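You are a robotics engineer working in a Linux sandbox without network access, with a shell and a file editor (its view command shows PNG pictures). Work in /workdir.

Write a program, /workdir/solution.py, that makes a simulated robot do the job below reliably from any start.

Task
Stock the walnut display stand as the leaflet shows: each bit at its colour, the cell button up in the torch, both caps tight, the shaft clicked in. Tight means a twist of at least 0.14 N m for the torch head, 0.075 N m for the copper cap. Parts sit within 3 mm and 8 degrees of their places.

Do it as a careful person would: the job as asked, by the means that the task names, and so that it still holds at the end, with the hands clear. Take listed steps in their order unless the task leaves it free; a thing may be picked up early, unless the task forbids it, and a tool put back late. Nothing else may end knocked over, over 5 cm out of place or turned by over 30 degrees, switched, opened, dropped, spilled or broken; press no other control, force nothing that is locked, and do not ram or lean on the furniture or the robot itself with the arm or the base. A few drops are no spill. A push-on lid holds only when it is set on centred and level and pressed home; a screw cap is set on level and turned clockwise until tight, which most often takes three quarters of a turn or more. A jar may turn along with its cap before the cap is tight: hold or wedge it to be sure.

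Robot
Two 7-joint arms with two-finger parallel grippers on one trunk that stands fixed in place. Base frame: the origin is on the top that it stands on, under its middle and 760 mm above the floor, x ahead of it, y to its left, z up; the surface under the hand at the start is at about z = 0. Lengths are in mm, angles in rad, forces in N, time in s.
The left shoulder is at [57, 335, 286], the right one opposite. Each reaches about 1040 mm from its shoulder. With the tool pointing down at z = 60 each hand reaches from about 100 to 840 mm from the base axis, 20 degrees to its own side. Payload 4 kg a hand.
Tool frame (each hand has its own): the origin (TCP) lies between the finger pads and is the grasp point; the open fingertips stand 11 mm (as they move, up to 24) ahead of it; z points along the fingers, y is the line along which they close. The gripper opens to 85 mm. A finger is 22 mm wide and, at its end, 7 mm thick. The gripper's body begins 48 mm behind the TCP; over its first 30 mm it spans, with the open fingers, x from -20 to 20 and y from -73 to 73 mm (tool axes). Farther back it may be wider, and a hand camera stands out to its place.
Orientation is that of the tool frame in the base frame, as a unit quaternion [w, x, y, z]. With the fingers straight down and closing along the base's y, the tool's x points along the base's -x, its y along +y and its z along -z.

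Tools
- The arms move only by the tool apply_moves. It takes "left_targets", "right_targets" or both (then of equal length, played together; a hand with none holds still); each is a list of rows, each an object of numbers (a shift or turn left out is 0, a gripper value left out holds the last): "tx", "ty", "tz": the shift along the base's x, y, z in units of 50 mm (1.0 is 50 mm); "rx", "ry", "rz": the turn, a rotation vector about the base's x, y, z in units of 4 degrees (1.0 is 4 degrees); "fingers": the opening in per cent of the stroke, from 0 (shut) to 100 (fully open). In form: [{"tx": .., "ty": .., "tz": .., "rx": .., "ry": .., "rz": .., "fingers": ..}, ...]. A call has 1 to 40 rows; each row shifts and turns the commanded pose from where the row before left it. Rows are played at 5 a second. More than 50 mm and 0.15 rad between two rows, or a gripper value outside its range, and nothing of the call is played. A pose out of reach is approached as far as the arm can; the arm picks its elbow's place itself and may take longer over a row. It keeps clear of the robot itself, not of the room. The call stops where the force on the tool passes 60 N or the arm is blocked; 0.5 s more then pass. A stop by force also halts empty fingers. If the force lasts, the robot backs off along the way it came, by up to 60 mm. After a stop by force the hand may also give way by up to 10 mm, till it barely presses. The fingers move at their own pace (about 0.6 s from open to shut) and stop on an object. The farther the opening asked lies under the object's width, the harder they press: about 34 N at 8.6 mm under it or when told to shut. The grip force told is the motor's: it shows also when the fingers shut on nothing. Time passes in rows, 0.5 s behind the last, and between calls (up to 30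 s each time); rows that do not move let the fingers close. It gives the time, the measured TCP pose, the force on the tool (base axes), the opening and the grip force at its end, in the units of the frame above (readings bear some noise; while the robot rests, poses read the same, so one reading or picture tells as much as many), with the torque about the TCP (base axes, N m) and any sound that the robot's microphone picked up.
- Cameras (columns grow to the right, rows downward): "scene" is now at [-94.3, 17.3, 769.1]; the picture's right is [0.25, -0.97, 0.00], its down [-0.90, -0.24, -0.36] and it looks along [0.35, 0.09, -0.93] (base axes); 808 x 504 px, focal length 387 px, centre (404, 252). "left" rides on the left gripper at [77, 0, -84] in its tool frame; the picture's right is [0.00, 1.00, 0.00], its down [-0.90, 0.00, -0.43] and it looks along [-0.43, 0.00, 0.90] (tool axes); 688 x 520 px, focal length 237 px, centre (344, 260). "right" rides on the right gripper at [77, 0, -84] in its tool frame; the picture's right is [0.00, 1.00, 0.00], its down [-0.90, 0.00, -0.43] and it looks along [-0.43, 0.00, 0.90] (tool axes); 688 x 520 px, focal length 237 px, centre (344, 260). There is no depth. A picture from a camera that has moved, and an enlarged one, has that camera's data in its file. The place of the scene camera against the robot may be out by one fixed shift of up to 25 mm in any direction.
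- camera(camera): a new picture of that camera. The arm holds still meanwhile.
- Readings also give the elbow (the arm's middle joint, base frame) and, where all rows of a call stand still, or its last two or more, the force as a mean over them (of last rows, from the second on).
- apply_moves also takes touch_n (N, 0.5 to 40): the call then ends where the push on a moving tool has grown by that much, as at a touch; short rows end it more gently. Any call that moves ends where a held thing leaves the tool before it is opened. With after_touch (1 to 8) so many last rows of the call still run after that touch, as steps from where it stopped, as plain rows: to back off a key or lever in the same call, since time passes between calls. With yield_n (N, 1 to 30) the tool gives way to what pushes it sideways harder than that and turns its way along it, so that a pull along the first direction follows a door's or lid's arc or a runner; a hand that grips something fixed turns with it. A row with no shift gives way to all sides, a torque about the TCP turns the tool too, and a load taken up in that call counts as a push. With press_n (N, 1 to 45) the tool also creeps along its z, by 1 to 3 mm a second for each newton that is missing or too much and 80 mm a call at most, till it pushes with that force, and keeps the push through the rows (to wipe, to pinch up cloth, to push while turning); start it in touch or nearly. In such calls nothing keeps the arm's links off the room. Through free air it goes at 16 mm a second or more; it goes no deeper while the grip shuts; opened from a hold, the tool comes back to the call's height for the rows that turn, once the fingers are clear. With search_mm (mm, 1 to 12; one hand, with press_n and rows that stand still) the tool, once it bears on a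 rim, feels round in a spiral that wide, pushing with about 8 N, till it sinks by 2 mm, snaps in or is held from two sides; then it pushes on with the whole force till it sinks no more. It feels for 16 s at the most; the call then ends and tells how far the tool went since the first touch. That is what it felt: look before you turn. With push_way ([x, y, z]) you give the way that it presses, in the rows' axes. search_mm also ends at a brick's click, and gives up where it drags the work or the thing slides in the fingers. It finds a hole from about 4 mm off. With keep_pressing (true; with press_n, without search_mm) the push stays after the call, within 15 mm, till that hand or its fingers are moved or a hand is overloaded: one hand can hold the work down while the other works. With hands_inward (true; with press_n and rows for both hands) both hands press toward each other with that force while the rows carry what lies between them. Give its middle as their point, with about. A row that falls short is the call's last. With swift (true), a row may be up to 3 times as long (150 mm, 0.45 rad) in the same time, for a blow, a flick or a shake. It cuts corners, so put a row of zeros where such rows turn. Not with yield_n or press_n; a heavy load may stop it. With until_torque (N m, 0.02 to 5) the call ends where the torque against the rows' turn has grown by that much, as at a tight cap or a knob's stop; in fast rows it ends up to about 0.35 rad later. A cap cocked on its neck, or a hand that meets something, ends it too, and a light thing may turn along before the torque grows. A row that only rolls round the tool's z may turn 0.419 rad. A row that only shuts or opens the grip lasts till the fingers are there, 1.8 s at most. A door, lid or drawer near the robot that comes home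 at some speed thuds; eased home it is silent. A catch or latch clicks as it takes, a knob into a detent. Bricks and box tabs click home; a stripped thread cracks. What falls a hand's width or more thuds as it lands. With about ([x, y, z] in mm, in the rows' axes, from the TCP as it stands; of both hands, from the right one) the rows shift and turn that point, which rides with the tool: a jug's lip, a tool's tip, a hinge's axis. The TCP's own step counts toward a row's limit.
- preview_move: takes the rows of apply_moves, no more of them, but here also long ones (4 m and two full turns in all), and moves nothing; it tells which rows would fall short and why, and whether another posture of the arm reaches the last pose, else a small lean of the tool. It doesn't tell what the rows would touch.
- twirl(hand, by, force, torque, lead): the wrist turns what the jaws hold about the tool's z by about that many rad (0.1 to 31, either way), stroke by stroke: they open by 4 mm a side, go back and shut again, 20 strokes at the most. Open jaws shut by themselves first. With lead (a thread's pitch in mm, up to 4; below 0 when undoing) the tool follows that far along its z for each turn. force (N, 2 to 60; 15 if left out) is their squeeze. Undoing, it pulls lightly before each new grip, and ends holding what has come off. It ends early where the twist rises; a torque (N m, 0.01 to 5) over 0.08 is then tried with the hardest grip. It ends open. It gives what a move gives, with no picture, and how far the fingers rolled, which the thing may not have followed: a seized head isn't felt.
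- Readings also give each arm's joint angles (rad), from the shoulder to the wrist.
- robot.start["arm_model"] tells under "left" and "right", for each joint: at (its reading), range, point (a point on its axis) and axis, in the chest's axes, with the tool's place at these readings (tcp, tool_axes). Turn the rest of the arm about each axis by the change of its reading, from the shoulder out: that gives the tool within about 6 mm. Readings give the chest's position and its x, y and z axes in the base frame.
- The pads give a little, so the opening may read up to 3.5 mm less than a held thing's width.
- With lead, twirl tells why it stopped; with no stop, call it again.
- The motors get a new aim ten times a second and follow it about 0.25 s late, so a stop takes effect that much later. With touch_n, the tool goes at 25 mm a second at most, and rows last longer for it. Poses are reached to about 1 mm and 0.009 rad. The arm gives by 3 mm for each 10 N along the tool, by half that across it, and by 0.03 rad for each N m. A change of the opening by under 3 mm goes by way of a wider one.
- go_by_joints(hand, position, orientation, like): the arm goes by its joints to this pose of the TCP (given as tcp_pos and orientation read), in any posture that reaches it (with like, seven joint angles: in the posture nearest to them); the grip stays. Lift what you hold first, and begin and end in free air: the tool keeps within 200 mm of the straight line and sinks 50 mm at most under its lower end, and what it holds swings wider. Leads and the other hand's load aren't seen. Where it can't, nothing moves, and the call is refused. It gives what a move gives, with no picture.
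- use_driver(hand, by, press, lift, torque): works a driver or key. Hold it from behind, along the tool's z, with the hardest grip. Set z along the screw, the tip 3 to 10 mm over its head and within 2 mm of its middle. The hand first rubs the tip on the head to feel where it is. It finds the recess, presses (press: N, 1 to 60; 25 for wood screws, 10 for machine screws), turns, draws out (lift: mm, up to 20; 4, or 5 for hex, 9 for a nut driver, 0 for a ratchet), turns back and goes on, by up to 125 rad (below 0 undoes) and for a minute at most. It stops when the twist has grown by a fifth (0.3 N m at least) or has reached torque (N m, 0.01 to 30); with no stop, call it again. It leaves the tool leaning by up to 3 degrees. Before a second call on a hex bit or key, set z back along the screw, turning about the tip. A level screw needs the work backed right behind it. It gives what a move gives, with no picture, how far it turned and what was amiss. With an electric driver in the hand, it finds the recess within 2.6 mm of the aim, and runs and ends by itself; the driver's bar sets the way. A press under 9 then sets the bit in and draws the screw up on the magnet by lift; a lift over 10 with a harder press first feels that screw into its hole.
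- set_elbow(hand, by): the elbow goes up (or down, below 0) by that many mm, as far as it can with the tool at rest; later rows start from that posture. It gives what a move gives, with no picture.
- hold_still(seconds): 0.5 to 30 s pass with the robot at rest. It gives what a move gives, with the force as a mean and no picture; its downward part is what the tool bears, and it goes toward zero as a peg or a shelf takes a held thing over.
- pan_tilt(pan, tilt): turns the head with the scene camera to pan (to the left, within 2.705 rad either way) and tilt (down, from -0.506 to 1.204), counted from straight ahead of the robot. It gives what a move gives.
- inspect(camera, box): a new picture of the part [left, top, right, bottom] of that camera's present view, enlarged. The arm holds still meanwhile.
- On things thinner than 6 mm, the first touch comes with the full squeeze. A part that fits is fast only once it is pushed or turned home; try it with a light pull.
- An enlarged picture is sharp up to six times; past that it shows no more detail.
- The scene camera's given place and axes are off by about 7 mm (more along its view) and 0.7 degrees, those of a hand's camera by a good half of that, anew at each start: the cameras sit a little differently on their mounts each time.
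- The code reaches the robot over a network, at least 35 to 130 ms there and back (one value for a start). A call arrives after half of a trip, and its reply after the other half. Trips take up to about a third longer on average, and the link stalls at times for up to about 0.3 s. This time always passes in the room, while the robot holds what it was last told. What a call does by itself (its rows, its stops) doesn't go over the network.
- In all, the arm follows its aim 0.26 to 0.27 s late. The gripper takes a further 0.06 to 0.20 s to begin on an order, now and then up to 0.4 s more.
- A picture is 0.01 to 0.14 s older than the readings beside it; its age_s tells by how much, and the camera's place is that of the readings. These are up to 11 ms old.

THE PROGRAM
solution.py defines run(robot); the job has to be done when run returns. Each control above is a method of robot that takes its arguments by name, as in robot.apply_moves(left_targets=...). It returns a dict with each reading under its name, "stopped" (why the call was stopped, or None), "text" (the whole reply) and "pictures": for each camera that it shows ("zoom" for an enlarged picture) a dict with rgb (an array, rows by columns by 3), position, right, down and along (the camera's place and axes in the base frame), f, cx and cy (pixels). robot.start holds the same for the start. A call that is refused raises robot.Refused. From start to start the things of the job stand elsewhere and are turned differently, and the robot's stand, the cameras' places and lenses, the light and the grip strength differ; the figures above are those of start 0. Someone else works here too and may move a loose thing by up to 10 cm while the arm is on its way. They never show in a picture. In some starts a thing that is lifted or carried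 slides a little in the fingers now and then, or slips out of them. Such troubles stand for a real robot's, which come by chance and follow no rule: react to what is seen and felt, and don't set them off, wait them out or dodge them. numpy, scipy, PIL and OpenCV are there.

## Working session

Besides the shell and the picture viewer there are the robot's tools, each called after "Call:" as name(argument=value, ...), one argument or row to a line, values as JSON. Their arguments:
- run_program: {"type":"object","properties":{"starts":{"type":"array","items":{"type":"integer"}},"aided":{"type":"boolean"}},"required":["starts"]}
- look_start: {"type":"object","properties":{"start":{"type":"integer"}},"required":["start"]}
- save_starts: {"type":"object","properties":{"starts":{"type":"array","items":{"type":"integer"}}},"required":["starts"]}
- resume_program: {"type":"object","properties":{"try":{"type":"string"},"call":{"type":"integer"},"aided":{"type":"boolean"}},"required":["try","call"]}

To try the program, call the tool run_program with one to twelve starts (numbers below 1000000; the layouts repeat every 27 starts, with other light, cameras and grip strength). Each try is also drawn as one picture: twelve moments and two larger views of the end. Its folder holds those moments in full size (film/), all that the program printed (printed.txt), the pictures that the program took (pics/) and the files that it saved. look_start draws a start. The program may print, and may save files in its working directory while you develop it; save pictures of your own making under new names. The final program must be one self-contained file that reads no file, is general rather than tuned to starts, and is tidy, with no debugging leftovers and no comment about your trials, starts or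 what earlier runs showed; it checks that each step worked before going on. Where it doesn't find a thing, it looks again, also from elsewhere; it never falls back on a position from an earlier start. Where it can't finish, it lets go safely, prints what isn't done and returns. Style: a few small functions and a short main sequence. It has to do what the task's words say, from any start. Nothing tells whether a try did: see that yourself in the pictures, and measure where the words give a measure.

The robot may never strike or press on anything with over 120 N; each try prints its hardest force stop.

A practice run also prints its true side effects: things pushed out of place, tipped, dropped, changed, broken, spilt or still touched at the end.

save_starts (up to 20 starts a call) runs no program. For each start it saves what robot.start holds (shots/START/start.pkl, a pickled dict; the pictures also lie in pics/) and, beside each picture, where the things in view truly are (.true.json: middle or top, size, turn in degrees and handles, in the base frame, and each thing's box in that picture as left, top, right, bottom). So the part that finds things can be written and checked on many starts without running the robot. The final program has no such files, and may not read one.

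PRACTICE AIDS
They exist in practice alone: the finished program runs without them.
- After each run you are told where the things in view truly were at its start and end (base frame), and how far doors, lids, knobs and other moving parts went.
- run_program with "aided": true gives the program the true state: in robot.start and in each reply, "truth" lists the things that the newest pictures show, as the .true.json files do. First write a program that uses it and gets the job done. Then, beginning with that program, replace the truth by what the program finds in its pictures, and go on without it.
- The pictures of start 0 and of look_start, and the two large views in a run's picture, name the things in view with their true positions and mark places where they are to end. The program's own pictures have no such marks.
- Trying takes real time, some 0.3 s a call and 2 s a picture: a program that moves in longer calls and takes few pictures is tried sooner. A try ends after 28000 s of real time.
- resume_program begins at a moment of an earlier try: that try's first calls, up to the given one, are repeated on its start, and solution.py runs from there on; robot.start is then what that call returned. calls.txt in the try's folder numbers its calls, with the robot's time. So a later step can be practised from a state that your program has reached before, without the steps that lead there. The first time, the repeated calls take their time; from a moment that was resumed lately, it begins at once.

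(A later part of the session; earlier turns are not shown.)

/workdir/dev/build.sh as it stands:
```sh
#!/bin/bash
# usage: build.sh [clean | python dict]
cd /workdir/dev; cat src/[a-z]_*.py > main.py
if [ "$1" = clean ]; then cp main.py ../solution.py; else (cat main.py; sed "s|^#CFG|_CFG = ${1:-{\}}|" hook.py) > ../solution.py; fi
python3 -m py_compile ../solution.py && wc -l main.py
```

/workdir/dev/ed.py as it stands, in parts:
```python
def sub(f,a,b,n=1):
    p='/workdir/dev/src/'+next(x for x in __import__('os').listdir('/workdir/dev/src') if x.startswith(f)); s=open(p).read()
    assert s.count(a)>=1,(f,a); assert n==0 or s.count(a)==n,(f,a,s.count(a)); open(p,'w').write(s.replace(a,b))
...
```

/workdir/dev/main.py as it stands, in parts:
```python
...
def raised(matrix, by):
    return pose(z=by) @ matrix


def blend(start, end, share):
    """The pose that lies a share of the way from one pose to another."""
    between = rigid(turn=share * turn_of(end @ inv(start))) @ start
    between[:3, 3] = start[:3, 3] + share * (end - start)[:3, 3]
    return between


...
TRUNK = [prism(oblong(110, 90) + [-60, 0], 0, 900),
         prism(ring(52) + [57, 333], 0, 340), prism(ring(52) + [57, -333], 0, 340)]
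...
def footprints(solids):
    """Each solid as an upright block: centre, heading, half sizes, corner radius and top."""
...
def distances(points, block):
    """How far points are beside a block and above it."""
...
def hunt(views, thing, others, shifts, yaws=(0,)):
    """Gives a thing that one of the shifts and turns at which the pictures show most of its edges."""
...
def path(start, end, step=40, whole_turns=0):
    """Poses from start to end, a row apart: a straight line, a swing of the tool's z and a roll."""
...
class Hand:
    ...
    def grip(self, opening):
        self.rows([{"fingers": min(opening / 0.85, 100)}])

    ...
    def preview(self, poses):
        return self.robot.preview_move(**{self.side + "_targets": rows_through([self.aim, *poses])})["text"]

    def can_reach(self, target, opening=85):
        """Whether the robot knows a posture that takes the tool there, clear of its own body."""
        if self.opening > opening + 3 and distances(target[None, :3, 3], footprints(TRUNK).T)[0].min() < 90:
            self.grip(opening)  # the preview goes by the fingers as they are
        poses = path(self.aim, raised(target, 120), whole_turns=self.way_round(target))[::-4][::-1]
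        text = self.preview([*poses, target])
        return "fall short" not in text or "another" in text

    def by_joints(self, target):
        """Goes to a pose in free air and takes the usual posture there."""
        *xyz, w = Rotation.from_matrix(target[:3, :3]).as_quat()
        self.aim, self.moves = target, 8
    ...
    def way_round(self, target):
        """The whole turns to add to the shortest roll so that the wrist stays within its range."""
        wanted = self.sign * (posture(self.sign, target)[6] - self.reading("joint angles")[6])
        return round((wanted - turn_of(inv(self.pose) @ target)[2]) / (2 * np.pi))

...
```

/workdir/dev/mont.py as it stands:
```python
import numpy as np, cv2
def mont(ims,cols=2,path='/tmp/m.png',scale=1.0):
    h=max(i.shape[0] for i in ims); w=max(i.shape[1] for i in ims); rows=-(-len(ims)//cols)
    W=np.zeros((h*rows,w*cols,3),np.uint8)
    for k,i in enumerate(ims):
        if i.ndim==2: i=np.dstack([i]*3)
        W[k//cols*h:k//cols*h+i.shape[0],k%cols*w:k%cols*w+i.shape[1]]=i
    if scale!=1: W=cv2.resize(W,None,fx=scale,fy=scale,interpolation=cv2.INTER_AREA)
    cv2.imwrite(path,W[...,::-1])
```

```bash
cd /workdir/dev && cat src/a_model.py; cat hook.py
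```

```text
"""Stocks the walnut display stand in the order that its leaflet shows.

Lengths are in mm. A pose is a 4 x 4 matrix, in the base frame unless said otherwise.
Things are found by fitting models of their edges to the hand cameras' pictures.
"""
import contextlib
import functools
import itertools
from dataclasses import dataclass, field

import cv2
import numpy as np
from scipy.fft import fft2, ifft2
from scipy.linalg import null_space
from scipy.ndimage import gaussian_filter, grey_dilation, grey_opening
from scipy.optimize import least_squares, linear_sum_assignment
from scipy.spatial import ConvexHull
from scipy.spatial.transform import Rotation

DEG = np.pi / 180
GAP = 9                 # the fingers open this much wider than a part
inv = np.linalg.inv
norm = np.linalg.norm


class Mishap(Exception):
    """A step did not work out."""


# ---------------------------------------------------------------- geometry

def rigid(shift=(0, 0, 0), turn=(0, 0, 0)):
    """The pose with this origin and this rotation vector."""
    matrix = np.eye(4)
    matrix[:3, :3] = cv2.Rodrigues(np.array(turn, float))[0]
    matrix[:3, 3] = shift
    return matrix


def pose(x=0, y=0, z=0, yaw=0, pitch=0):
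    """The pose at x, y, z, turned about z and then about its own y by so many degrees."""
    return rigid((x, y, z), (0, 0, yaw * DEG)) @ rigid(turn=(0, pitch * DEG, 0))


def turn_of(matrix):
    return Rotation.from_matrix(matrix[:3, :3]).as_rotvec()


def apply(matrix, points):
    return np.asarray(points, float) @ matrix[:3, :3].T + matrix[:3, 3]


def raised(matrix, by):
    return pose(z=by) @ matrix


def blend(start, end, share):
    """The pose that lies a share of the way from one pose to another."""
    between = rigid(turn=share * turn_of(end @ inv(start))) @ start
    between[:3, 3] = start[:3, 3] + share * (end - start)[:3, 3]
    return between


def unit(vectors):
    return vectors / np.maximum(norm(vectors, axis=-1, keepdims=True), 1e-9)


def ring(radius, corners=24):
    angles = np.arange(corners) * 2 * np.pi / corners
    return radius * np.c_[np.cos(angles), np.sin(angles)]


def hexagon(flats):
    return ring(flats / np.sqrt(3), 6)


def oblong(length, width):
    return np.array([[1, -1], [1, 1], [-1, 1], [-1, -1]]) * [length / 2, width / 2]


def level(outline, z, x=0, y=0):
    return np.c_[outline + [x, y], np.full(len(outline), z)]


def prism(outline, low, high, top=None):
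    """Corners of the convex solid from an outline up to the same or another one."""
    return np.vstack([level(outline, low), level(outline if top is None else top, high)])


# ---------------------------------------------------------------- the things of the job

@dataclass(eq=False)
class Thing:
    """A rigid body; it rides on its parent, or on the table if it has none."""
    name: str
    solids: list = field(default_factory=list)   # convex pieces
    lines: list = field(default_factory=list)    # closed lines on its upper side, or under its foot
    holes: list = field(default_factory=list)    # the same, and darker inside than outside
    parent: object = None
    local: np.ndarray = None                     # pose on the parent; None while unknown

    @property
    def pose(self):
        return self.local if self.parent is None else self.parent.pose @ self.local

    def put(self, parent, where):
        self.parent, self.local = parent, where if parent is None else inv(parent.pose) @ where


@dataclass(eq=False)
class Part(Thing):
    """A thing to be stocked. Its axis is z, and its foot is at its origin."""
    tray: Thing = None
    nest: tuple = ()          # its place in the tray
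    holder: Thing = None
    seat: tuple = ()          # its place on the holder
    depth: float = 0          # how far it is put into the holder
    drop: float = 0           # how much farther it slides in when let go
    faces: int = 24           # ways round in which it can be gripped
    turns: int = 24           # ways round in which it may sit
    holds: tuple = ()         # heights over its origin where the fingertips may end, best first
    offsets: tuple = (0,)     # places along its x where it may be gripped
    colour: tuple = None      # of its first solid: hue and leeway in degrees, least saturation
    clicks: bool = False      # whether it is pressed home till it clicks
    torque: float = 0         # with which it is screwed tight
    last: np.ndarray = None   # where its middle was when it got lost

    @property
    def corners(self):
        return np.vstack(self.solids)

    @property
    def size(self):
        return np.ptp(self.corners, axis=0)

    @property
    def centre(self):
        return np.array([0, 0, self.corners[:, 2].max() / 2])

    @property
    def middle(self):
        return apply(self.pose, self.centre)

    @property
    def heights(self):
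        return apply(self.pose, self.corners)[:, 2]

    def places(self, things):
        """Its seat and its nest, as far as they are on these things: on what, and in which pose on it."""
        return [(on, pose(*at)) for on, at in ((self.holder, self.seat), (self.tray, self.nest)) if on in things]

    def lookalike(self, flip, roll):
        """A turn about its middle, end for end and then round its length, by so many degrees."""
        length = np.eye(3)[self.size.argmax() if self.faces == 2 else 2]
        return rigid(self.centre) @ pose(pitch=flip) @ rigid(turn=length * roll * DEG) @ rigid(-self.centre)

    def upset(self, up):
        """By how many quarter turns it is tipped over when a direction of its own is up."""
        return round(abs(up[2] - pose(*self.seat)[2, 2]))


@dataclass(eq=False)
class Lens(Thing):
    """A hand's camera, with its true pose in the tool frame.

    The pose that comes with a picture is steady but biased; the tool's reading is true but noisy.
    """
    gains: np.ndarray = 1.0                      # what makes white look white
    biases: list = field(default_factory=list)
    unbias: np.ndarray = None

    def compare(self, reported, tool):
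        eye = tool @ LENS
        self.biases.append([*(reported - eye)[:3, 3], *turn_of(reported @ inv(eye))])
        self.unbias = rigid(*-np.mean(self.biases, axis=0).reshape(2, 3))

    def tool_at(self, reported):
        eye = self.unbias @ reported
        eye[:3, 3] = reported[:3, 3] + self.unbias[:3, 3]
        return eye @ inv(LENS)


def board(name, length, width, height, holes):
    lines = [level(oblong(length, width), height)]
    return Thing(name, [prism(oblong(length, width), 0, height)], lines,
                 [level(outline, height - 0.4, x, y) for outline, x, y in holes])


def make_leaflet():
    """A sheet that leans back from its foot; steps stand in for its bulk."""
    edges = 150 * np.linspace(0, 1, 13) ** 1.3
    steps = [prism(oblong(425, 200 - y) + [0, 99 + y / 2], 0, 1.8 * back) for y, back in itertools.pairwise(edges)]
    sheet = apply(rigid(turn=(61 * DEG, 0, 0)), level(oblong(420, 304), 0, 0, 152))
    return Thing("leaflet", steps, holes=[sheet[::-1]])


BIT_NESTS = [(x, y) for y in (-22, 16) for x in (-42, 0, 42)]
NEEDLE = 110            # where the red end of the compass's needle points
RAIL_HOLES = [(21 * k - 52.5, 2.5) for k in range(6)]


def make_boards():
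    stand = board("stand", 260, 116, 32, [
        (hexagon(25.6), -102, 28), (hexagon(22.6), -50, 28), (hexagon(18.6), 0, 28),
        (ring(6.15), 48, 28), (oblong(17.6, 7.5), 100, 28), (oblong(131.8, 21.8), -54, -27),
        (ring(23), 48, -27), (oblong(34.4, 5.7), 103, -27)])
    beige = board("beige tray", 144, 168, 19, [
        (hexagon(25.4), -50, 56), (ring(9.8), -10, 58), (ring(6.2), 22, 42),
        (oblong(17.4, 7.4), 50, 62), (hexagon(18.3), 46, -4)])
    grey = board("grey tray", 144, 168, 19, [
        (hexagon(22.4), -32, 60), (ring(4.5), 30, 60),
        *[(ring(4.5), x, y) for x, y in BIT_NESTS]])
    return stand, beige, grey


def make_parts(stand, beige, grey):
    """The parts, in the leaflet's order."""
    barrel = Part("torch barrel", [prism(hexagon(24), 0, 63), prism(ring(11.4), 63, 71)],
                  holes=[level(ring(10), 71)],
                  tray=beige, nest=(-50, 56, 5), holder=stand, seat=(-102, 28, 10), depth=22,
                  faces=6, turns=6, holds=(33, 42), colour=(82, 26, 0.28))
    handle = Part("driver handle", [prism(hexagon(21), 0, 56), prism(ring(9.5), 56, 62, ring(7)),
                                    prism(ring(7), 62, 77)],
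                  holes=[level(ring(3.9), 77)],
                  tray=grey, nest=(-32, 60, 5), holder=stand, seat=(-50, 28, 10), depth=22,
                  faces=6, turns=6, holds=(29, 25, 36), colour=(25, 15, 0.42))
    capsule = Part("copper capsule", [prism(hexagon(17), 3.2, 43.2), prism(hexagon(17), 0, 3.2),
                                      prism(ring(6.3), 44, 51)],
                   holes=[level(ring(4.8), 51)],
                   tray=beige, nest=(46, -4, 5), holder=stand, seat=(0, 28, 10), depth=22,
                   faces=6, turns=6, holds=(25, 29), colour=(20, 15, 0.4))
    cell = Part("cell", [prism(ring(9), 0, 49), prism(ring(9), 49, 57), prism(ring(9), 57, 63.5)],
                [level(ring(5.5), 63.6)],
                tray=beige, nest=(-10, 58, 5), holder=barrel, seat=(0, 0, 5.5), depth=32, drop=33.5,
                holds=(34,), colour=(272, 30, 0.2))
    cap = Part("copper cap", [prism(ring(10), 0, 14), prism(ring(10), 14, 18, ring(7.2))],
               holes=[level(ring(6.8), 0)[::-1]],
               tray=beige, nest=(2, -4, 19), holder=capsule, seat=(0, 0, 48.3), depth=2.7,
               holds=(3,), colour=(18, 15, 0.35), torque=0.12)
    head = Part("torch head", [prism(ring(15), 0, 25), prism(ring(15), 25, 29.5)],
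                [level(ring(12.2), 28.8), level(ring(3.1), 26)], [level(ring(12), 0)[::-1]],
                tray=beige, nest=(-46, 0, 19), holder=barrel, seat=(0, 0, 68.4), depth=2.6,
                holds=(7, 13), torque=0.21)
    shaft = Part("extension shaft", [prism(ring(6), 36, 62), prism(hexagon(6.35), 0.6, 36)],
                 tray=grey, nest=(30, 60, 5), holder=handle, seat=(0, 0, 63.5), depth=13.5,
                 turns=6, holds=(38, 44), clicks=True)
    pen = Part("pen", [prism(ring(5.5), 29, 111), prism(ring(5.5), 2, 29), prism(ring(3), 111, 119)],
               tray=beige, nest=(22, 42, 5), holder=stand, seat=(48, 28, 10), depth=22,
               holds=(66, 80), colour=(182, 25, 0.25))
    bar = Part("pry bar", [prism(oblong(16, 6), 2, 80), prism(oblong(16, 6), 80, 100, oblong(16, 1))],
               tray=beige, nest=(50, 62, 5), holder=stand, seat=(100, 28, 10), depth=22,
               faces=2, turns=1, holds=(46, 60))
    rail = Part("bit rail", [prism(oblong(130, 20), 0, 16)],
                [level(ring(3), 16, x, -6) for x, _ in RAIL_HOLES],
                [level(ring(4.2), 16, x, y) for x, y in RAIL_HOLES],
                tray=grey, nest=(0, -63, 19), holder=stand, seat=(-54, -27, 26), depth=6,
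                faces=2, turns=1, holds=(10,), offsets=(0, -21, 30, 40, 48))
    bit = [prism(hexagon(6.35), 20.5, 35), prism(hexagon(6.35), 0.7, 20.5), prism(ring(3), 35, 50, ring(2))]
    bits = [Part(f"{name} bit", bit, tray=grey, nest=(*nest, 5), holder=rail, seat=(*hole, 3), depth=13,
                 faces=6, holds=(19, 25))
            for name, nest, hole in zip(("red", "orange", "yellow", "green", "blue", "white"),
                                        BIT_NESTS, RAIL_HOLES)]
    compass = Part("compass", [prism(ring(22), 0.7, 17)], [level(ring(18.3), 17)],
                   tray=beige, nest=(-34, -56, 19), holder=stand, seat=(48, -27, 26), depth=6,
                   turns=1, holds=(10,))
    token = Part("token", [prism(ring(17.5), 0, 4)],
                 tray=beige, nest=(37, -60, 23, 90, 90), holder=stand, seat=(103, -29, 40, 90, 90), depth=10,
                 holds=(6, 9), colour=(42, 15, 0.42))
    return [barrel, handle, capsule, cell, cap, head, shaft, pen, bar, rail, *bits, compass, token]


# ---------------------------------------------------------------- the robot's body

DOWN = np.diag([-1.0, 1, -1, 1])
LENS = pose(77, 0, -84, pitch=-25.6) @ pose(yaw=90)
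JOINT_LIMITS = np.array([3.05, 2.2, 3.05, 2.53, 3.05, 2.04, 3.05])
SHOULDER, UPPER_ARM, FOREARM, WRIST = np.array([57, 335, 286]), 420.8, 314.3, 309.5
TRUNK = [prism(oblong(110, 90) + [-60, 0], 0, 900),
         prism(ring(52) + [57, 333], 0, 340), prism(ring(52) + [57, -333], 0, 340)]


def fingertip(opening):
    """How far the fingers reach beyond the TCP."""
    return 24.5 - 13.5 * (max(opening, 0) / 85) ** 2.6


@functools.lru_cache(None)
def hand_solids(opening):
    """The hand as eight-cornered pieces in the tool frame, each with its grain."""
    def slab(x0, x1, y0, y1, z):
        return np.array([[[x, y, z] for y in (y0, y1)] for x in (x0, x1)], float)

    tip, pad, knuckle = fingertip(opening), opening / 2, 61.5 + min(opening, 60) / 9
    finger = [slab(-11, 11, pad, pad + 7.2, tip), slab(-11, 11, pad, pad + 7.2, tip - 6),
              slab(-11, 11, pad, pad + 13, tip - 7), slab(-11, 11, pad, pad + 13, tip - 38),
              slab(-14, 14, pad + 3, pad + 30, tip - 46), slab(-14, 14, 15, knuckle, -62),
              slab(-14, 14, 15, knuckle, -88)]
    pieces = [(np.array(finger[k:k + 2]) * [1, side, 1], 4 if k < 3 else 7)
              for k in range(len(finger) - 1) for side in (1, -1)]
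    for *outline, front, back, grain in [
            (-20, 20, -42, 42, -48, -100, 8), (-38, 38, -38, 38, -100, -170, 9),
            (-54, -30, -16, 16, -82, -120, 8), (40, 102, -14, 14, -82, -116, 8),
            (35, 80, -46, 46, -140, -170, 9), (-42, 42, -42, 42, -170, -250, 22),
            (-48, 48, -48, 48, -250, -360, 24)]:
        pieces.append((np.array([slab(*outline, front), slab(*outline, back)]), grain))
    return pieces


@functools.lru_cache(None)
def hand_points(opening):
    """Points all over the hand's surface, in the tool frame."""
    points = []
    for corners, grain in hand_solids(opening):
        counts = [2 + int(norm(np.diff(corners, axis=k), axis=-1).max() / grain) for k in range(3)]
        shares = [np.linspace([1, 0], [0, 1], count) for count in counts]
        inside = np.zeros(counts, bool)
        inside[1:-1, 1:-1, 1:-1] = True
        points.append(np.einsum("ai,bj,ck,ijkx->abcx", *shares, corners)[~inside])
    return np.vstack(points)


def elbow_for(sign, tool, swivel=0.35):
    """Where the elbow of the left (sign 1) or right arm usually is: up and a little outward."""
    shoulder = SHOULDER * [1, sign, 1]
    reach = apply(tool, [0, 0, -WRIST]) - shoulder
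    along = unit(reach)
    ahead = (UPPER_ARM ** 2 - FOREARM ** 2 + reach @ reach) / (2 * norm(reach))
    up = unit([0, 0, 1] - along[2] * along)
    outward = np.cos(swivel) * up + sign * np.sin(swivel) * np.cross(up, along)
    return shoulder + ahead * along + np.sqrt(max(UPPER_ARM ** 2 - ahead ** 2, 0)) * outward


def posture(sign, tool):
    """The arm's usual joint angles for a pose of the tool."""
    shoulder, elbow, wrist = SHOULDER * [1, sign, 1], elbow_for(sign, tool), apply(tool, [0, 0, -WRIST])
    frame, angles = np.eye(3), []
    for link in (elbow - shoulder, wrist - elbow, tool[:3, 2]):
        x, y, z = frame.T @ link
        angles += [np.arctan2(y, x), np.arctan2(np.hypot(x, y), z)]
        frame = frame @ pose(yaw=angles[-2] / DEG, pitch=angles[-1] / DEG)[:3, :3]
    x, y, _ = frame.T @ tool[:3, 0]
    return np.array([*angles, np.arctan2(-y, -x)]) * [-sign, 1, sign, 1, sign, 1, sign]


def unwound(angles):
    """Takes out of a posture the opposed turns of joints 1 and 3 that come with an upright upper arm."""
    first, second, third, *others = angles
    if second < 0.45 or third < -1.2:
        return np.array([first - third, second * np.cos(third), 0, *others])
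    return angles


def slack(sign, tool):
    """How many rad the arm is from a joint's limit or from a stretched elbow or wrist."""
    angles = posture(sign, tool)
    return min((JOINT_LIMITS - np.abs(angles)).min(), angles[3] - 0.3, angles[5] - 0.2)


# ---------------------------------------------------------------- what is in the way

CELL = 5    # of the map of the table
FAR_OFF = [prism(oblong(200, 2000) + [790, 0], 0, 1200),    # the wall, and the corners that are hard to see into
           *(prism(oblong(400, 400) + [600, y], 0, 280) for y in (-790, 790))]
GROUND = np.stack(np.meshgrid(np.arange(-100, 700, CELL), np.arange(-700, 700, CELL), 0, indexing="ij"), -1)[:, :, 0]


def map_value(chart, points):
    cells = np.round((points - GROUND[0, 0])[:, :2] / CELL).astype(int)
    return chart[tuple(np.clip(cells, 0, np.array(chart.shape) - 1).T)]


def footprints(solids):
    """Each solid as an upright block: centre, heading, half sizes, corner radius and top."""
    blocks = []
    for solid in solids:
        outline = cv2.convexHull(solid[:, :2].astype(np.float32))
        centre, size, heading = cv2.minAreaRect(outline)
        radius = min(size) / 2 if cv2.contourArea(outline) < 0.85 * np.prod(size) else 0
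        blocks.append([*centre, heading * DEG, *(np.array(size) / 2 - radius), radius, solid[:, 2].max()])
    return np.reshape(blocks, (-1, 7))


def distances(points, block):
    """How far points are beside a block and above it."""
    x, y, heading, half_x, half_y, radius, top = block
    dx, dy, dz = (points - [x, y, top]).T
    u = np.abs(dx * np.cos(heading) + dy * np.sin(heading)) - half_x
    v = np.abs(dy * np.cos(heading) - dx * np.sin(heading)) - half_y
    return np.maximum(np.hypot(np.maximum(u, 0), np.maximum(v, 0)) - radius, 0), np.maximum(dz, 0)


def near_by(blocks, points, reach):
    """The blocks that may be within reach of the points."""
    low, high = points.min(0), points.max(0)
    extents = np.hypot(blocks[:, 3:4], blocks[:, 4:5]) + blocks[:, 5:6] + reach
    beside = np.all((low[:2] - extents < blocks[:, :2]) & (blocks[:, :2] < high[:2] + extents), axis=1)
    return blocks[beside & (blocks[:, -1] + reach > low[2])]


class Obstacles:
    """Known solids, and a map of how high the unknown things on the table may be."""

    def __init__(self, solids, clutter):
        self.blocks, self.fixed, self.clutter = footprints(solids), footprints(TRUNK + FAR_OFF), clutter

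    def clearance(self, points, berth=13):
        """How much more than a berth the points keep from the robot's body and the room, up to 10 mm."""
        return min([10, *(np.min(np.hypot(*distances(points, block)) - berth)
                          for block in near_by(self.fixed, points, 10 + np.max(berth)))])

    def crowding(self, tool, opening, horizon=8):
        """0 if the hand has room in a pose, more as it gets tight, and infinite if it would touch."""
        own = hand_points(round(opening))
        points = apply(raised(tool, 0.7), own)
        gaps = [points[:, 2].min(), self.clearance(points, np.where(own[:, 2] > -20, 6, 13))]
        core = apply(tool, np.outer(range(-180, -330, -14), [0, 0, 1]))  # a pen would fit between the wrist's points
        for block in near_by(self.blocks, points, horizon):
            gaps.append(min(np.hypot(*distances(points[points[:, 2] < block[-1] + horizon], block)).min(),
                            np.hypot(*distances(core, block)).min() - 38))
        if min(gaps) < 1.2:
            return np.inf
        buried = np.count_nonzero(map_value(self.clutter, points) > points[:, 2])
        lacks = np.maximum(horizon - np.array(gaps), 0)
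        return np.sum(lacks ** 2) / 16 + lacks[1] + np.sqrt(buried) / 2

    def headroom(self, points):
        """How far points must rise to be well above everything."""
        rises = [np.max(map_value(grey_dilation(self.clutter, 7), points) + 20 - points[:, 2])]
        for block in self.blocks:
            low = points[points[:, 2] < block[-1] + 15]
            rises.append(block[-1] + 15 - low[distances(low, block)[0] < 20, 2].min(initial=np.inf))
        return max(rises)

    def room(self):
        """A map of the distance to the nearest thing."""
        taken = self.clutter > 0
        for block in [*self.blocks, *self.fixed]:
            taken |= distances(GROUND.reshape(-1, 3), block)[0].reshape(taken.shape) == 0
        return CELL * cv2.distanceTransform((~taken).astype(np.uint8), cv2.DIST_L2, 3)




# ================================================================ development hook
import pickle as _pk, json as _json, os as _os, time as _time, traceback as _tb, io as _io
np.set_printoptions(suppress=True, linewidth=250, precision=2)
_CFG = {}
#CFG
_S = dict(n=0, clock=0, log=None, rec=[], bench=None, depth=0, truth={}, armed=None, dropped=set(), imgs={})
def _log(*a):
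    if _S['log']: _print(f"[{_S['n']:3d} {_S['clock']:6.1f}]", *a, file=_S['log'], flush=True)
def _p(T):
    if T is None: return 'None'
    tilt = np.arccos(np.clip(T[2, 2], -1, 1)) / DEG
    if 10 < tilt < 170: return f"({T[0,3]:.1f},{T[1,3]:.1f},{T[2,3]:.1f} z>{np.arctan2(T[1,2],T[0,2])/DEG:.0f} t{tilt:.1f} r{np.arctan2(T[2,1],-T[2,0])/DEG:.0f})"
    return f"({T[0,3]:.1f},{T[1,3]:.1f},{T[2,3]:.1f} y{np.arctan2(-T[0,1],T[1,1])/DEG:.1f} t{tilt:.1f})"
def _tr(part):
    key = {'cell': 'purple cell', 'pen': 'pocket pen', 'pry bar': 'mini pry bar'}.get(part.name, part.name)
    t = next((v for k, v in _S['truth'].items() if k.endswith(key)), None)
    if not t or part.local is None: return ''
    return f" TRUE off {part.middle - t['centre']} tilt {t['tilt']} yaw {t['yaw']}"
class _Rec:
    def __init__(s, robot): s._r = robot; s.start = robot.start; s.Refused = robot.Refused
    def __getattr__(s, name):
        def f(**kw):
            side = kw.get('hand') or kw.get('camera') or ('left' if 'left_targets' in kw else 'right')
            rows = kw.get(side + '_targets', [])
            if name == 'apply_moves' and _S['armed'] and len(rows) >= 4 and 'touch_n' not in kw:
                span, _S['armed'] = _S['armed'], None; k = int(_S['rng'].integers(1, len(rows) - 1))
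                rows = [dict(r) for r in rows[:k + 2]]; rows[k]['fingers'] = min((span + 12) / .85, 100)
                _log('FORCED DROP'); f(**{side + '_targets': rows}); r = f(**{side + '_targets': [{'fingers': 0}]}); r['stopped'] = 'drop'; return r
            try: r = getattr(s._r, name)(**kw)
            except s.Refused as e:
                _log('REFUSED', name, str(e)[:300]); raise
            _S['n'] += 1; _S['clock'] = r.get('clock', _S['clock'])
            tr = r.get('truth')
            for t in (tr.get('things', []) if isinstance(tr, dict) else tr or []): _S['truth'][t['name']] = t
            q = dict(r); q['pictures'] = {k: {**v, 'rgb': cv2.imencode('.png', np.asarray(v['rgb']))[1]} for k, v in r.get('pictures', {}).items()}
            if _S.get('recf'): _pk.dump((name, kw, q), _S['recf']); _S['recf'].flush()
            if name == 'preview_move':
                if 'short' in r['text']: _log('preview', r['text'][:420])
            elif name != 'inspect':
                extra = [l for l in r['text'].split('\n') if not l.startswith(('left_', 'right_', 'chest', 'head', 'clock', 'left j', 'right j', 'truth'))]
                _log('  ', side[0], name[:5], len(rows), {k: v for k, v in kw.items() if k in ('touch_n', 'press_n', 'search_mm', 'by', 'torque')} or '', r[side + '_tcp_pos'], 'F', r[side + '_ft_force'], 'o', r[side + '_opening'], 'j7', round(r[side + '_joint angles'][6], 1), ' | '.join(extra).split('; the commanded pose')[0].replace('the force on the tool changed by as much as was asked', 'TOUCH')[:330])
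            return r
        return f
_QUIET = ('find_board', 'examine', 'slide', 'refit', 'fit_load', 'fit_roll')
def _wrap(name, show, before=None):
    f = globals()[name]
    def g(*a, **k):
        if before: before(*a, **k)
        t = _time.process_time(); _S['depth'] += name in _QUIET
        try: r = f(*a, **k)
        finally: _S['depth'] -= name in _QUIET
        if _S['depth'] == 0 and show and (m := show(r, *a, **k)): _log(name, m, f'{_time.process_time()-t:.1f}s')
        return r
    g.__wrapped__ = f; globals()[name] = g
_wrap('find_board', lambda r, v, t, *a, **k: f'{t.name} {r:.2f} {_p(t.local)}')
_wrap('slide', lambda r, v, t, *a, **k: f'{t.name} {r:.2f} {_p(t.pose)}')
_wrap('refit', lambda r, v, t, *a, **k: f'{t.name} {r:.2f} {_p(t.pose)}{_tr(t)}')
_wrap('support', lambda r, v, t, *a, **k: f'{[x.name for x in t][:2]} {r:.2f}' if len(v) == 1 else None)
_wrap('fit_freely', None)
_wrap('examine', lambda r, c, v, t, s, o: f'{t.name} {r:.2f} sup {support(v,[t],o):.2f} views {len(v)} {_p(t.pose)}{_tr(t)}')
_wrap('settle', lambda r, b, t: f'{t.name} {t.parent and t.parent.name} {_p(t.pose)}{_tr(t)}')
_wrap('leads_for', lambda r, c, t, *a: f'{t.name} {np.round(r).astype(int).tolist()}')
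_wrap('plan_move', lambda r, b, t: 'none' if r is None else f'{t.name} {r.hand.side} cost {r.cost:.1f} pick{_p(t.pose@r.grip.tool)} put{_p(r.goal.pose@r.grip.tool)} span {r.grip.span:.1f} to {r.goal.parent and r.goal.parent.name} drop {r.goal.drop:.0f}')
_wrap('insert', lambda r, b, h, g, tool: f'{h.load.name} {r} off {(h.measured-tool)[:3,3]} depth {g.depth}')
_wrap('set_on', lambda r, b, h, g, tool: f'{h.load.name} {r} off {(h.measured-tool)[:3,3]}')
def _b4(v, p, *a): _S['was'] = p.pose
_wrap('fit_load', None)
_wrap('fit_swing', lambda r, v, p: f"{p.name} moved {v.tool[:3,:3].T@(p.pose-_S['was'])[:3,3]}" if np.abs(p.pose-_S['was']).max() > 1e-6 else None, _b4)
_wrap('take_aim', lambda r, *a: _p(r))
_wrap('match_bits', lambda r, b, _: [(p.name, p.nest[:2], p.colour and round(p.colour[0])) for p in b.parts[10:16]])
_wrap('calibrate', lambda r, b, v: f'{r} {_p(b.stand.local)} ' + ' '.join(f'{(inv(LENS)@h.lens.local)[:3,3]}{turn_of(inv(LENS)@h.lens.local)/DEG}' for h in b.hands))
def _arm(bench, hand, goal):
    k = bench.parts.index(hand.load)
    if k in _CFG.get('drop', ()) and k not in _S['dropped']: _S['dropped'].add(k); _S['armed'] = hand.span
_wrap('put', None, _arm)
def _snap(bench, part, title='====='):
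    _log(title, part.name)
    if not _S.get('recf'): return
    class P(_pk.Pickler):
        def persistent_id(s, o):
            if isinstance(o, np.ndarray) and o.shape == (520, 688, 3):
                if id(o) not in _S['imgs']:
                    _S['imgs'][id(o)] = (o, f"img{len(_S['imgs'])}.npy"); np.save('snap/' + _S['imgs'][id(o)][1], o.astype(np.float16))
                return _S['imgs'][id(o)][1]
            return 'robot' if isinstance(o, _Rec) else o.__name__ if isinstance(o, type) and o.__name__ in _CLS else None
    _os.makedirs('snap', exist_ok=True)
    with open(f"snap/{_S['n']}.pkl", 'wb') as f: P(f).dump((bench, bench.parts.index(part)))
_CLS = ('Bench', 'Hand', 'Thing', 'Part', 'Lens', 'View')
_wrap('stock', None, _snap)
_wrap('survey', None, lambda b, w, *a: _snap(b, w[0], '--- survey'))
def _load(path, robot):
    class U(_pk.Unpickler):
        def persistent_load(s, i): return robot if i == 'robot' else np.load(_os.path.dirname(path) + '/' + i).astype(np.float32) if i.endswith('.npy') else globals()[i]
    bench, k = U(open(path, 'rb')).load()
    for part, new in zip(bench.parts, make_parts(bench.stand, *bench.trays)):
        for key, value in vars(new).items():
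            if key not in ('parent', 'local', 'tray', 'holder', 'nest', 'colour', 'last'): setattr(part, key, value)
    bench.leaflet.solids = make_leaflet().solids
    return bench, k
_run, _print = run, print
def print(*a, **k):
    if 'file' in k: return _print(*a, **k)
    _log('PRINT', *a)
    if 'drop' in _CFG and 'slipped' in str(a[0]): return
    _print(f"{_S['clock']:.0f}s", *a); _S['bad'] = _S.get('bad', 0) + 1
    if _S['bad'] >= _CFG.get('maxbad', 99): raise RuntimeError('too many mishaps')
def run(robot):
    _S['log'] = open('log.txt', 'w'); _S['recf'] = open('rec.pkl', 'wb'); rr = _Rec(robot); t0 = _time.time()
    _pk.dump(('start', {}, dict(robot.start)), _S['recf'])
    _S['rng'] = np.random.default_rng(int(np.asarray(robot.start['pictures'].get('left', {'rgb': 0})['rgb']).sum()) + _CFG.get('seed', 0))
    if isinstance(_CFG.get('drop'), int): _CFG['drop'] = list(_S['rng'].choice(18, _CFG['drop'], replace=False))
    try:
        if robot.start['clock'] > 0:
            bench, k = _load(_CFG['snap'], rr); _S['n'] = int(_CFG['snap'].split('/')[-1][:-4])
            rr.start = dict(robot.start); rr.start['pictures'] = _pk.load(open('/workdir/shots/0/start.pkl', 'rb'))['pictures']
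            todo = _CFG.get('only', range(k, 18))
        elif 'only' in _CFG:
            bench = Bench(rr); get_bearings(bench); todo = _CFG['only']
        else: _run(rr); todo = None
        if todo is not None:
            if 'exp' in _CFG: exec(open('/workdir/dev/' + _CFG['exp']).read(), globals()); experiment(bench)
            for k in todo: stock(bench, bench.parts[k])
            _snap(bench, bench.parts[-1])
    except Exception as e:
        _log(_tb.format_exc()); _print(repr(e)[:150])
    _log('real', round(_time.time() - t0), 'cpu', round(_time.process_time()))
_wrap('fit_roll', lambda r, v, p, o, *a: f"fit_load {p.name} {support.__wrapped__([v],[p],o):.2f} moved {v.tool[:3,:3].T@(p.pose-_S['was'])[:3,3]} {v.tool[:3,:3].T@turn_of(p.pose@inv(_S['was']))/DEG}", _b4)
_wrap('refit_loose', lambda r, v, t, *a: f'{t.name} {r:.2f} {_p(t.pose)}')
```

```bash
cd /workdir/dev && cat ed.py && grep -n "^def \|^class " src/b_vision.py && sed -n '/^def fit_load/,/^def find_board/p' src/b_vision.py | head -120; cat t18.py t48.py | head -60
```

```text
def sub(f,a,b,n=1):
    p='/workdir/dev/src/'+next(x for x in __import__('os').listdir('/workdir/dev/src') if x.startswith(f)); s=open(p).read()
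    assert s.count(a)>=1,(f,a); assert n==0 or s.count(a)==n,(f,a,s.count(a)); open(p,'w').write(s.replace(a,b))
def func(f,name,new):
    """replace the top-level def/class `name` (with its decorators) by new"""
    import re
    p='/workdir/dev/src/'+next(x for x in __import__('os').listdir('/workdir/dev/src') if x.startswith(f)); s=open(p).read()
    m=re.search(r'^(@.*\n)*(def|class) '+name+r'\b',s,re.M); assert m,name
    e=re.search(r'\n\n\n(?=\S)',s[m.end():]); end=m.end()+e.end() if e else len(s)
    new=new.strip('\n'); open(p,'w').write(s[:m.start()]+(new+('\n\n\n' if e else '\n') if new else '')+s[end:])
3:def reported_pose(picture):
8:class View:
67:def solids_of(things):
71:def board_solids(things):
75:def sides_of(loops):
80:def dotted(sides, step):
90:def prism_edges(solid, eye):
100:def faces_eye(loop, eye):
106:def behind(view, board, points):
114:def may_hide(part, thing, eye):
123:def visible_edges(view, thing, others):
148:def edge_strength(inner, outer, brightness, is_hole):
155:def bearings(view, thing, points, directions):
162:class Match:
194:def adjust(pairs, unknowns, others, reaches, matches=None):
220:def tally(views, things, others):
231:def support(views, things, others):
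237:def hunt(views, thing, others, shifts, yaws=(0,)):
257:def slide(views, thing, others, reaches, spread=20, riders=(), lift=0):
266:def refit(views, part, others, reach):
273:def refit_loose(view, part, others):
288:def fit_load(view, part, others, may_slide):
308:def fit_roll(view, part, others, may_slide):
318:def fit_swing(view, part):
340:def edge_map(views, points):
352:def board_guesses(views, thing, yaws, count=5, cell=3):
376:def find_board(views, thing, riders=(), taken=(), yaws=range(0, 360, 3), lift=0):
391:def colours(view):
396:def likeness(view, colour):
404:def novelty(view, earlier=None, gone=()):
420:def cue(view, marks, ignored):
428:def without_long_patches(view, marks, part):
435:def marked_spots(cues, part):
451:def outlines(part):
468:def outline_scores(cues, part, turns, middles, width):
486:def outline_fits(cues, part, spot, others):
513:def floor_under(points, solids):
518:def nearness(part, point):
523:def sightings(cues, part, others):
535:def examine(cues, views, part, spot, others):
549:def fit_freely(views, part, others, guesses):
570:def bare(view, things):
580:def map_clutter(views, things, screen):
594:def needle_turn(view, compass):
605:def side_colour(view, part):
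612:def dot_colour(view, rail, x):
618:def spot_colour(view, points):
def fit_load(view, part, others, may_slide):
    """Fits a held part that may have swung a little, or slid down, between the pads; gives its support."""
    before, across = part.local, view.tool[:3, 1]
    along = unit([0, 0, 1] - across[2] * across)
    axes = rigid(view.tool[:3, 3])
    axes[:3, :3] = np.c_[np.cross(across, along), across, along]
    gripped = part.heights.max() - apply(view.tool, hand_points(view.opening))[:, 2].min()

    def fit(spread):
        adjust([(view, part)], [(part, axes, (0.4, 0.2, spread, 0.2, 0.4, 0))], others, (1.2, 0.8))
        return support([view], [part], others)

    score = fit(0.2)
    steady, part.local = blend(before, part.local, 0.6), before
    hunt([view], part, others, np.outer(np.arange(4, -np.clip(gripped, 4, 45), -0.5), along))
    if not may_slide or fit(1) < score + 0.1:
        part.local = steady
    return support([view], [part], others)


def fit_roll(view, part, others, may_slide):
    """The same, also for a hexagonal part that is held by its corners and so may have rolled."""
    before, fits = part.local, []
    by_corners = part.faces == part.turns == 6 and np.ptp(part.solids[0] @ before[1, :3]) > 1.03 * part.size[1]
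    for roll in range(-30, 30, 5) if by_corners else (0,):
        part.local = before @ pose(yaw=roll)
        fits.append((fit_load(view, part, others, may_slide) - 0.07 * bool(roll), part.local))
    part.local = max(fits, key=lambda fit: fit[0])[1]


def fit_swing(view, part):
    """Finds how far a held part has swung between the pads, by where its colour ends at its lower end."""
    pivot = view.tool @ pose(z=fingertip(view.opening) - 9)
    points = apply(part.pose, visible_edges(view, part, [])[0])
    lowest = part.heights.min()
    points = points[points[:, 2] < lowest + 1.2]
    if len(points) < 4 or pivot[2, 3] - lowest < 25:
        return

    def tones(swing, heights):
        pixels = view.project(apply(swing, points[:, None] + np.outer(heights, [0, 0, 1])))
        return np.sqrt(view.sample(view.rgb, pixels) + 15)

    own = np.median(tones(np.eye(4), range(7, 13)), axis=1, keepdims=True)
    shifts = np.arange(-24, 25) / 4
    swings = [pivot @ rigid(turn=(0, shift / (pivot[2, 3] - lowest), 0)) @ inv(pivot) for shift in shifts]
    unlike = np.array([np.tanh(norm(tones(swing, (-1.5, -0.7, 0.7, 1.5, 3)) - own, axis=2) / 3) for swing in swings])
    scores = np.mean(unlike @ [0.4, 0.6, -0.4, -0.3, -0.3], axis=1) - np.abs(shifts) / 50
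    if scores.max() > scores[shifts == 0] + 0.08:
        part.put(part.parent, swings[scores.argmax()] @ part.pose)


def edge_map(views, points):
    """How edges run on a level grid of points, as complex numbers of twice their angle."""
    total, seen = 0, 0
    for view in views:
        pixels = view.project(points)
        flat = view.sample(np.sqrt(cv2.GaussianBlur(view.rgb, (0, 0), 1.2) + 15), pixels)
        runs = np.sum((np.gradient(flat, axis=0) + 1j * np.gradient(flat, axis=1)) ** 2, axis=2)
        shown = ~view.covers(view.mask(view.robot(), 4), pixels.reshape(-1, 2)).reshape(runs.shape)
        total, seen = total + shown * runs / (np.abs(runs) + 0.15), seen + shown
    return gaussian_filter(total / np.maximum(seen, 1), 0.9).astype(np.complex64)


def board_guesses(views, thing, yaws, count=5, cell=3):
    """The poses at which a flat thing's lowest edges agree best with those in the pictures."""
    points, directions = dotted(sides_of(thing.lines + thing.holes), cell / 2)
    z = points[:, 2].min()
    points, directions = points[points[:, 2] < z + 1], directions[points[:, 2] < z + 1]
    shape = (256, 256 if len(views) == 1 else 384)
    cells = (np.moveaxis(np.indices(shape), 0, -1) - np.array(shape) / 2) * cell
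    grid = np.dstack([cells + np.mean([view.eye[:2, 3] for view in views], 0), np.full(shape, z)])
    spectrum = fft2(edge_map(views, grid))
    scores = []
    for yaw in yaws:
        rows, columns = np.round(apply(pose(yaw=yaw), points)[:, :2] / cell).astype(int).T
        kernel = np.zeros(shape, np.complex64)
        np.add.at(kernel, (rows, columns), -(np.exp(1j * yaw * DEG) * (directions @ [1, 1j, 0])) ** 2)
        scores.append(ifft2(spectrum * fft2(kernel).conj()).real)
    scores, guesses = np.array(scores), []
    for _ in range(count):
        k, row, column = np.unravel_index(scores.argmax(), scores.shape)
        guesses.append(pose(*grid[row, column, :2], yaw=yaws[k]))
        alike = np.abs((np.array(yaws) - yaws[k] + 180) % 360 - 180) < 20
        scores[alike, max(row - 8, 0):row + 9, max(column - 8, 0):column + 9] = -np.inf
    return guesses


def find_board(views, thing, riders=(), taken=(), yaws=range(0, 360, 3), lift=0):
# planner chain from a snapshot:  t18.py run:snap:part
exec(open('rec.py').read())
def chain(b,p):
    b.failures=[]; b.clutter=np.maximum(b.clutter,132*((GROUND[...,0]>570)|(abs(GROUND[...,1])>560)))
    for step in range(4):
        t=time.time(); pl=Planner(b,p); goals=pl.seats(); plan=pl.best(goals)
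        if plan is None or plan.cost>22: plan=pl.best(goals+pl.detours())
        if plan is None: print(p.name,'NONE'); return False
        print(f'{p.name} {plan.hand.side} cost {plan.cost:.1f} pick{_p(p.pose@plan.grip.tool)} put{_p(plan.goal.pose@plan.grip.tool)} span {plan.grip.span:.1f} to {plan.goal.parent and plan.goal.parent.name} {time.time()-t:.0f}s')
        p.parent,p.local=plan.goal.parent,plan.goal.local
        if p.parent is p.holder: return True
if __name__=='__main__':
  for a in sys.argv[1:]:
    r,n,k=a.split(':'); b=snap(r.replace('s','_start'),int(n)); chain(b,b.parts[int(k)])
# why grips fail:  t48.py run snap part
exec(open('rec.py').read())
b=snap(sys.argv[1].replace('s','_start'),int(sys.argv[2])); p=b.parts[int(sys.argv[3])]; b.failures=[]
pl=Planner(b,p); O=pl.obstacles; out=[]; print(p.name,_p(p.pose))
names=[t.name for t in b.things() if t is not p for s in t.solids]
for g in grips(p):
    T=p.pose@g.tool; own=hand_points(round(g.span+GAP)); pts=apply(raised(T,.7),own); core=apply(T,np.outer(range(-180,-330,-14),[0,0,1]))
    G={'table':pts[:,2].min(),'body':O.clearance(pts,np.where(own[:,2]>-20,6,13))}
    for n,bl in zip(names,O.blocks):
        G[n]=min(G.get(n,99),np.hypot(*distances(pts,bl)).min()); G['core '+n]=min(G.get('core '+n,99),np.hypot(*distances(core,bl)).min()-38)
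    w=sorted(G.items(),key=lambda x:x[1])[:3]
    st=[round(strain(h,T),1) for h in b.hands]; wr=[round(norm((apply(T,[0,0,-WRIST])-SHOULDER*[1,-h.sign,1])[:2])) for h in b.hands]
    out.append((-w[0][1],f"{_p(T)} span {g.span:.0f} up {g.up[2]:.0f} strain {st[0]} {st[1]} slack {slack(-1,T):.2f} {slack(1,T):.2f} "+' '.join(f'{k} {v:.1f}' for k,v in w)+f' buried {np.count_nonzero(map_value(O.clutter,pts)>pts[:,2])}'))
for o in sorted(out)[:int(sys.argv[4]) if len(sys.argv)>4 else 16]: _print(o[1])
```

```bash
cd /workdir/dev && python3 - <<'E'
from ed import *
sub('c','''        if self.opening > opening + 3 and distances(target[None, :3, 3], footprints(TRUNK).T)[0].min() < 90:
            self.grip(opening)  # the preview goes by the fingers as they are
        poses = path(self.aim, raised(target, 120), whole_turns=self.way_round(target))[::-4][::-1]
        text = self.preview([*poses, target])
        return "fall short" not in text or "another" in text
''','''        poses = path(self.aim, raised(target, 120), whole_turns=self.way_round(target))[::-4][::-1]
        text = self.preview([*poses, target])
        if "fall short" in text and self.opening > opening + 3:
            self.grip(opening)  # the preview goes by the fingers as they are
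            return self.can_reach(target)
        return "fall short" not in text or "another" in text
''')
sub('b','''    steady, part.local = blend(before, part.local, 0.6), before
    hunt([view], part, others, np.outer(np.arange(4, -np.clip(gripped, 4, 45), -0.5), along))
''','''    steady, part.local = blend(before, part.local, 0.6), before
    if may_slide:
        hunt([view], part, others, np.outer(np.arange(4, -np.clip(gripped, 4, 45), -0.5), along))
''')
E
./build.sh "{'maxbad':10}"; awk 'length>120' main.py | head; (timeout 500 python3 t18.py 026s151:89:2 026s154:434:17 2>&1 | head -20); python3 t48.py 026s151 89 2 8 2>&1 | head -20
```

```text
2114 main.py
copper capsule right cost 30.3 pick(142.6,-380.2,47.7 z>126 t124.0 r180) put(241.7,32.9,72.4 z>-32 t124.0 r180) span 17.0 to stand 3s
token right cost 39.3 pick(161.1,-361.1,51.8 z>92 t124.0 r180) put(198.4,-146.4,69.2 y-82.1 t176.0) span 4.0 to stand 0s
copper capsule (130.9,-363.8,0.0 y5.6 t0.0)
(150.9,-361.8,47.7 z>-174 t124.0 r180) span 17 up 1 strain 0.9 inf slack 0.29 -0.30 body 9.6 table 25.9 pry bar 46.9 buried 501
(142.6,-380.2,47.7 z>126 t124.0 r180) span 17 up 1 strain 0.5 inf slack 0.32 -0.35 body 8.4 table 25.9 beige tray 75.0 buried 164
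(147.1,-362.2,50.4 z>-174 t138.0 r-0) span 17 up 1 strain 2.4 inf slack 0.17 -0.30 body 7.5 table 26.0 pry bar 39.3 buried 293
(140.4,-377.0,50.4 z>126 t138.0 r-0) span 17 up 1 strain 2.6 inf slack 0.16 -0.30 body 6.5 table 26.0 beige tray 72.3 buried 206
(147.0,-362.2,51.7 z>-174 t124.0 r180) span 17 up 1 strain 0.9 inf slack 0.29 -0.30 body 5.8 table 29.9 pry bar 46.1 buried 431
(147.1,-362.2,50.4 z>-174 t138.0 r180) span 17 up 1 strain 2.4 inf slack 0.17 -0.30 body 5.5 table 26.0 beige tray 56.2 buried 311
(140.4,-377.0,50.4 z>126 t138.0 r180) span 17 up 1 strain 2.6 inf slack 0.16 -0.30 body 4.8 table 26.0 beige tray 72.3 buried 167
(140.3,-377.0,51.7 z>126 t124.0 r180) span 17 up 1 strain 0.5 inf slack 0.32 -0.36 body 4.8 table 29.9 beige tray 73.5 buried 171
```

```bash
cd /workdir; ls; ls runs | tail -30; ls runs/026_start139 runs/026_start158 | head -30; du -sh runs; df -h . | tail -1; cat dev/rec.py | head -60
```

```text
__pycache__
dev
pics
runs
shots
solution.py
start0
024_start102
024_start105
024_start67
024_start68
024_start69
024_start72
024_start80
024_start84
024_start87
024_start93
024_start98
025_start110
025_start112
025_start117
025_start129
025_start156
025_start98
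026_start135
026_start136
026_start139
026_start140
026_start142
026_start145
026_start146
026_start151
026_start154
026_start157
026_start158
026_start183
027_start151
runs/026_start139:
calls.txt
film.png
log.txt
printed.txt
snap
solution.py

runs/026_start158:
calls.txt
film.png
log.txt
printed.txt
snap
solution.py
3.3G	runs
/dev/vda        252G  4.9G   77G   7% /
# offline access to a run's record
import pickle,sys,time
exec(open('/workdir/solution.py').read())
from mont import mont
print=_print; _CFG.clear()
class R: pass
def load(run):
    out=[]; f=open(f'/workdir/runs/{run}/rec.pkl','rb')
    while True:
        try: out.append(pickle.load(f))
        except EOFError: break
    return [o for o in out if not isinstance(o[2],str)]
def bench_of(rec):
    r=R(); r.start=rec[0][2]; return Bench(r)
def view_of(rec,n,b):
    name,kw,rep=rec[n]; side=kw['camera']; hand=next(h for h in b.hands if h.side==side)
    k=n-1
    while k>0 and not (rec[k][0] not in('inspect','preview_move') and (rec[k][1].get('hand')==side or side+'_targets' in rec[k][1])): k-=1
    hand.reply=rec[k][2]; pic=dict(rep['pictures']['zoom']); pic['rgb']=cv2.imdecode(pic['rgb'],1)
    hand.lens.compare(reported_pose(pic),hand.measured); v=View(pic,hand.lens,hand.opening); hand.pose=v.tool; v.raw=pic['rgb']; return v
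def pics(rec): return [n for n,r in enumerate(rec) if r[0]=='inspect']
def snap(run,n):
    r=R(); return _load(f'/workdir/runs/{run}/snap/{n}.pkl',r)[0]
def draw(v,things,others=(),k=1):
    im=cv2.resize(v.raw,None,fx=k,fy=k,interpolation=cv2.INTER_CUBIC)
    for t in things:
        p,_,h=visible_edges(v,t,list(others))
        for (x,y),hh in zip(v.project(apply(t.pose,p)),h): cv2.circle(im,(int(((x+.5)*k-.5)*16),int(((y+.5)*k-.5)*16)),10,(0,255,255) if hh else (255,0,255),-1,cv2.LINE_AA,4)
    return im
def crop(v,p,o=(),S=400,span=None,also=()):
    x,y=v.project(p.middle); s=v.focal/norm(v.eye[:3,3]-p.middle); k=S/(s*(span or max(p.length*.9,50)))
    return cv2.warpAffine(draw(v,[p,*also],o,k=k),np.float32([[1,0,S/2-x*k],[0,1,S/2-y*k]]),(S,S))
def held(run):
    """(part name, view, nominal part) for the first put-hover picture of every part in a run"""
    import re
    rec=load(run); log=open(f'/workdir/runs/{run}/log.txt').read().split('\n'); sn=sorted(int(f[:-4]) for f in _os.listdir(f'/workdir/runs/{run}/snap')); out=[]; seen=set()
    for l in log:
        m=re.match(r'\[ *(\d+) .*fit_load ([a-z ]+) \d',l)
        if m and m[2] not in seen:
            seen.add(m[2]); n=int(m[1]); b=snap(run,max(s for s in sn if s<n)); p=next(q for q in b.parts if q.name==m[2])
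            new=next(q for q in make_parts(b.stand,*b.trays) if q.name==p.name); p.solids,p.lines,p.holes=new.solids,new.lines,new.holes
            v=view_of(rec,n,b); h=next(h for h in b.hands if h.side==rec[n][1]['camera'])
            g=max(k for k in range(n) if rec[k][0]=='apply_moves' and [r.get('fingers') for r in rec[k][1].get(h.side+'_targets',[])]==[0])
            i=max(k for k in range(g) if rec[k][0]=='inspect'); vi=view_of(rec,i,b); car=p.parent or p; sight(b,vi,car)
            h.reply=rec[g][2]; loc=inv(h.measured)@p.pose; loc[1,3]=0; h.pose=v.tool; p.parent,p.local=h,loc
            out.append((p,v,b))
    return out
def snaps(run): return sorted(int(f[:-4]) for f in _os.listdir(f'/workdir/runs/{run}/snap') if f.endswith('.pkl'))
class Stop(BaseException): pass
class Fake:
    """gives the recorded replies in turn; state(n, fn) hooks can look at the bench"""
    class Refused(Exception): pass
    def __init__(s,rec,n,stop): s.rec,s.n,s.stop=rec,n,stop; s.start=rec[0][2]
    def __getattr__(s,name):
        def f(**kw):
            if s.n>=s.stop: raise Stop()
            if name=='preview_move' and s.rec[s.n+1][0]!=name: return {'text':''}
            while s.rec[s.n+1][0]=='preview_move' and name!='preview_move': s.n+=1
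            moves=('apply_moves','go_by_joints','twirl')
            if name=='inspect':
```

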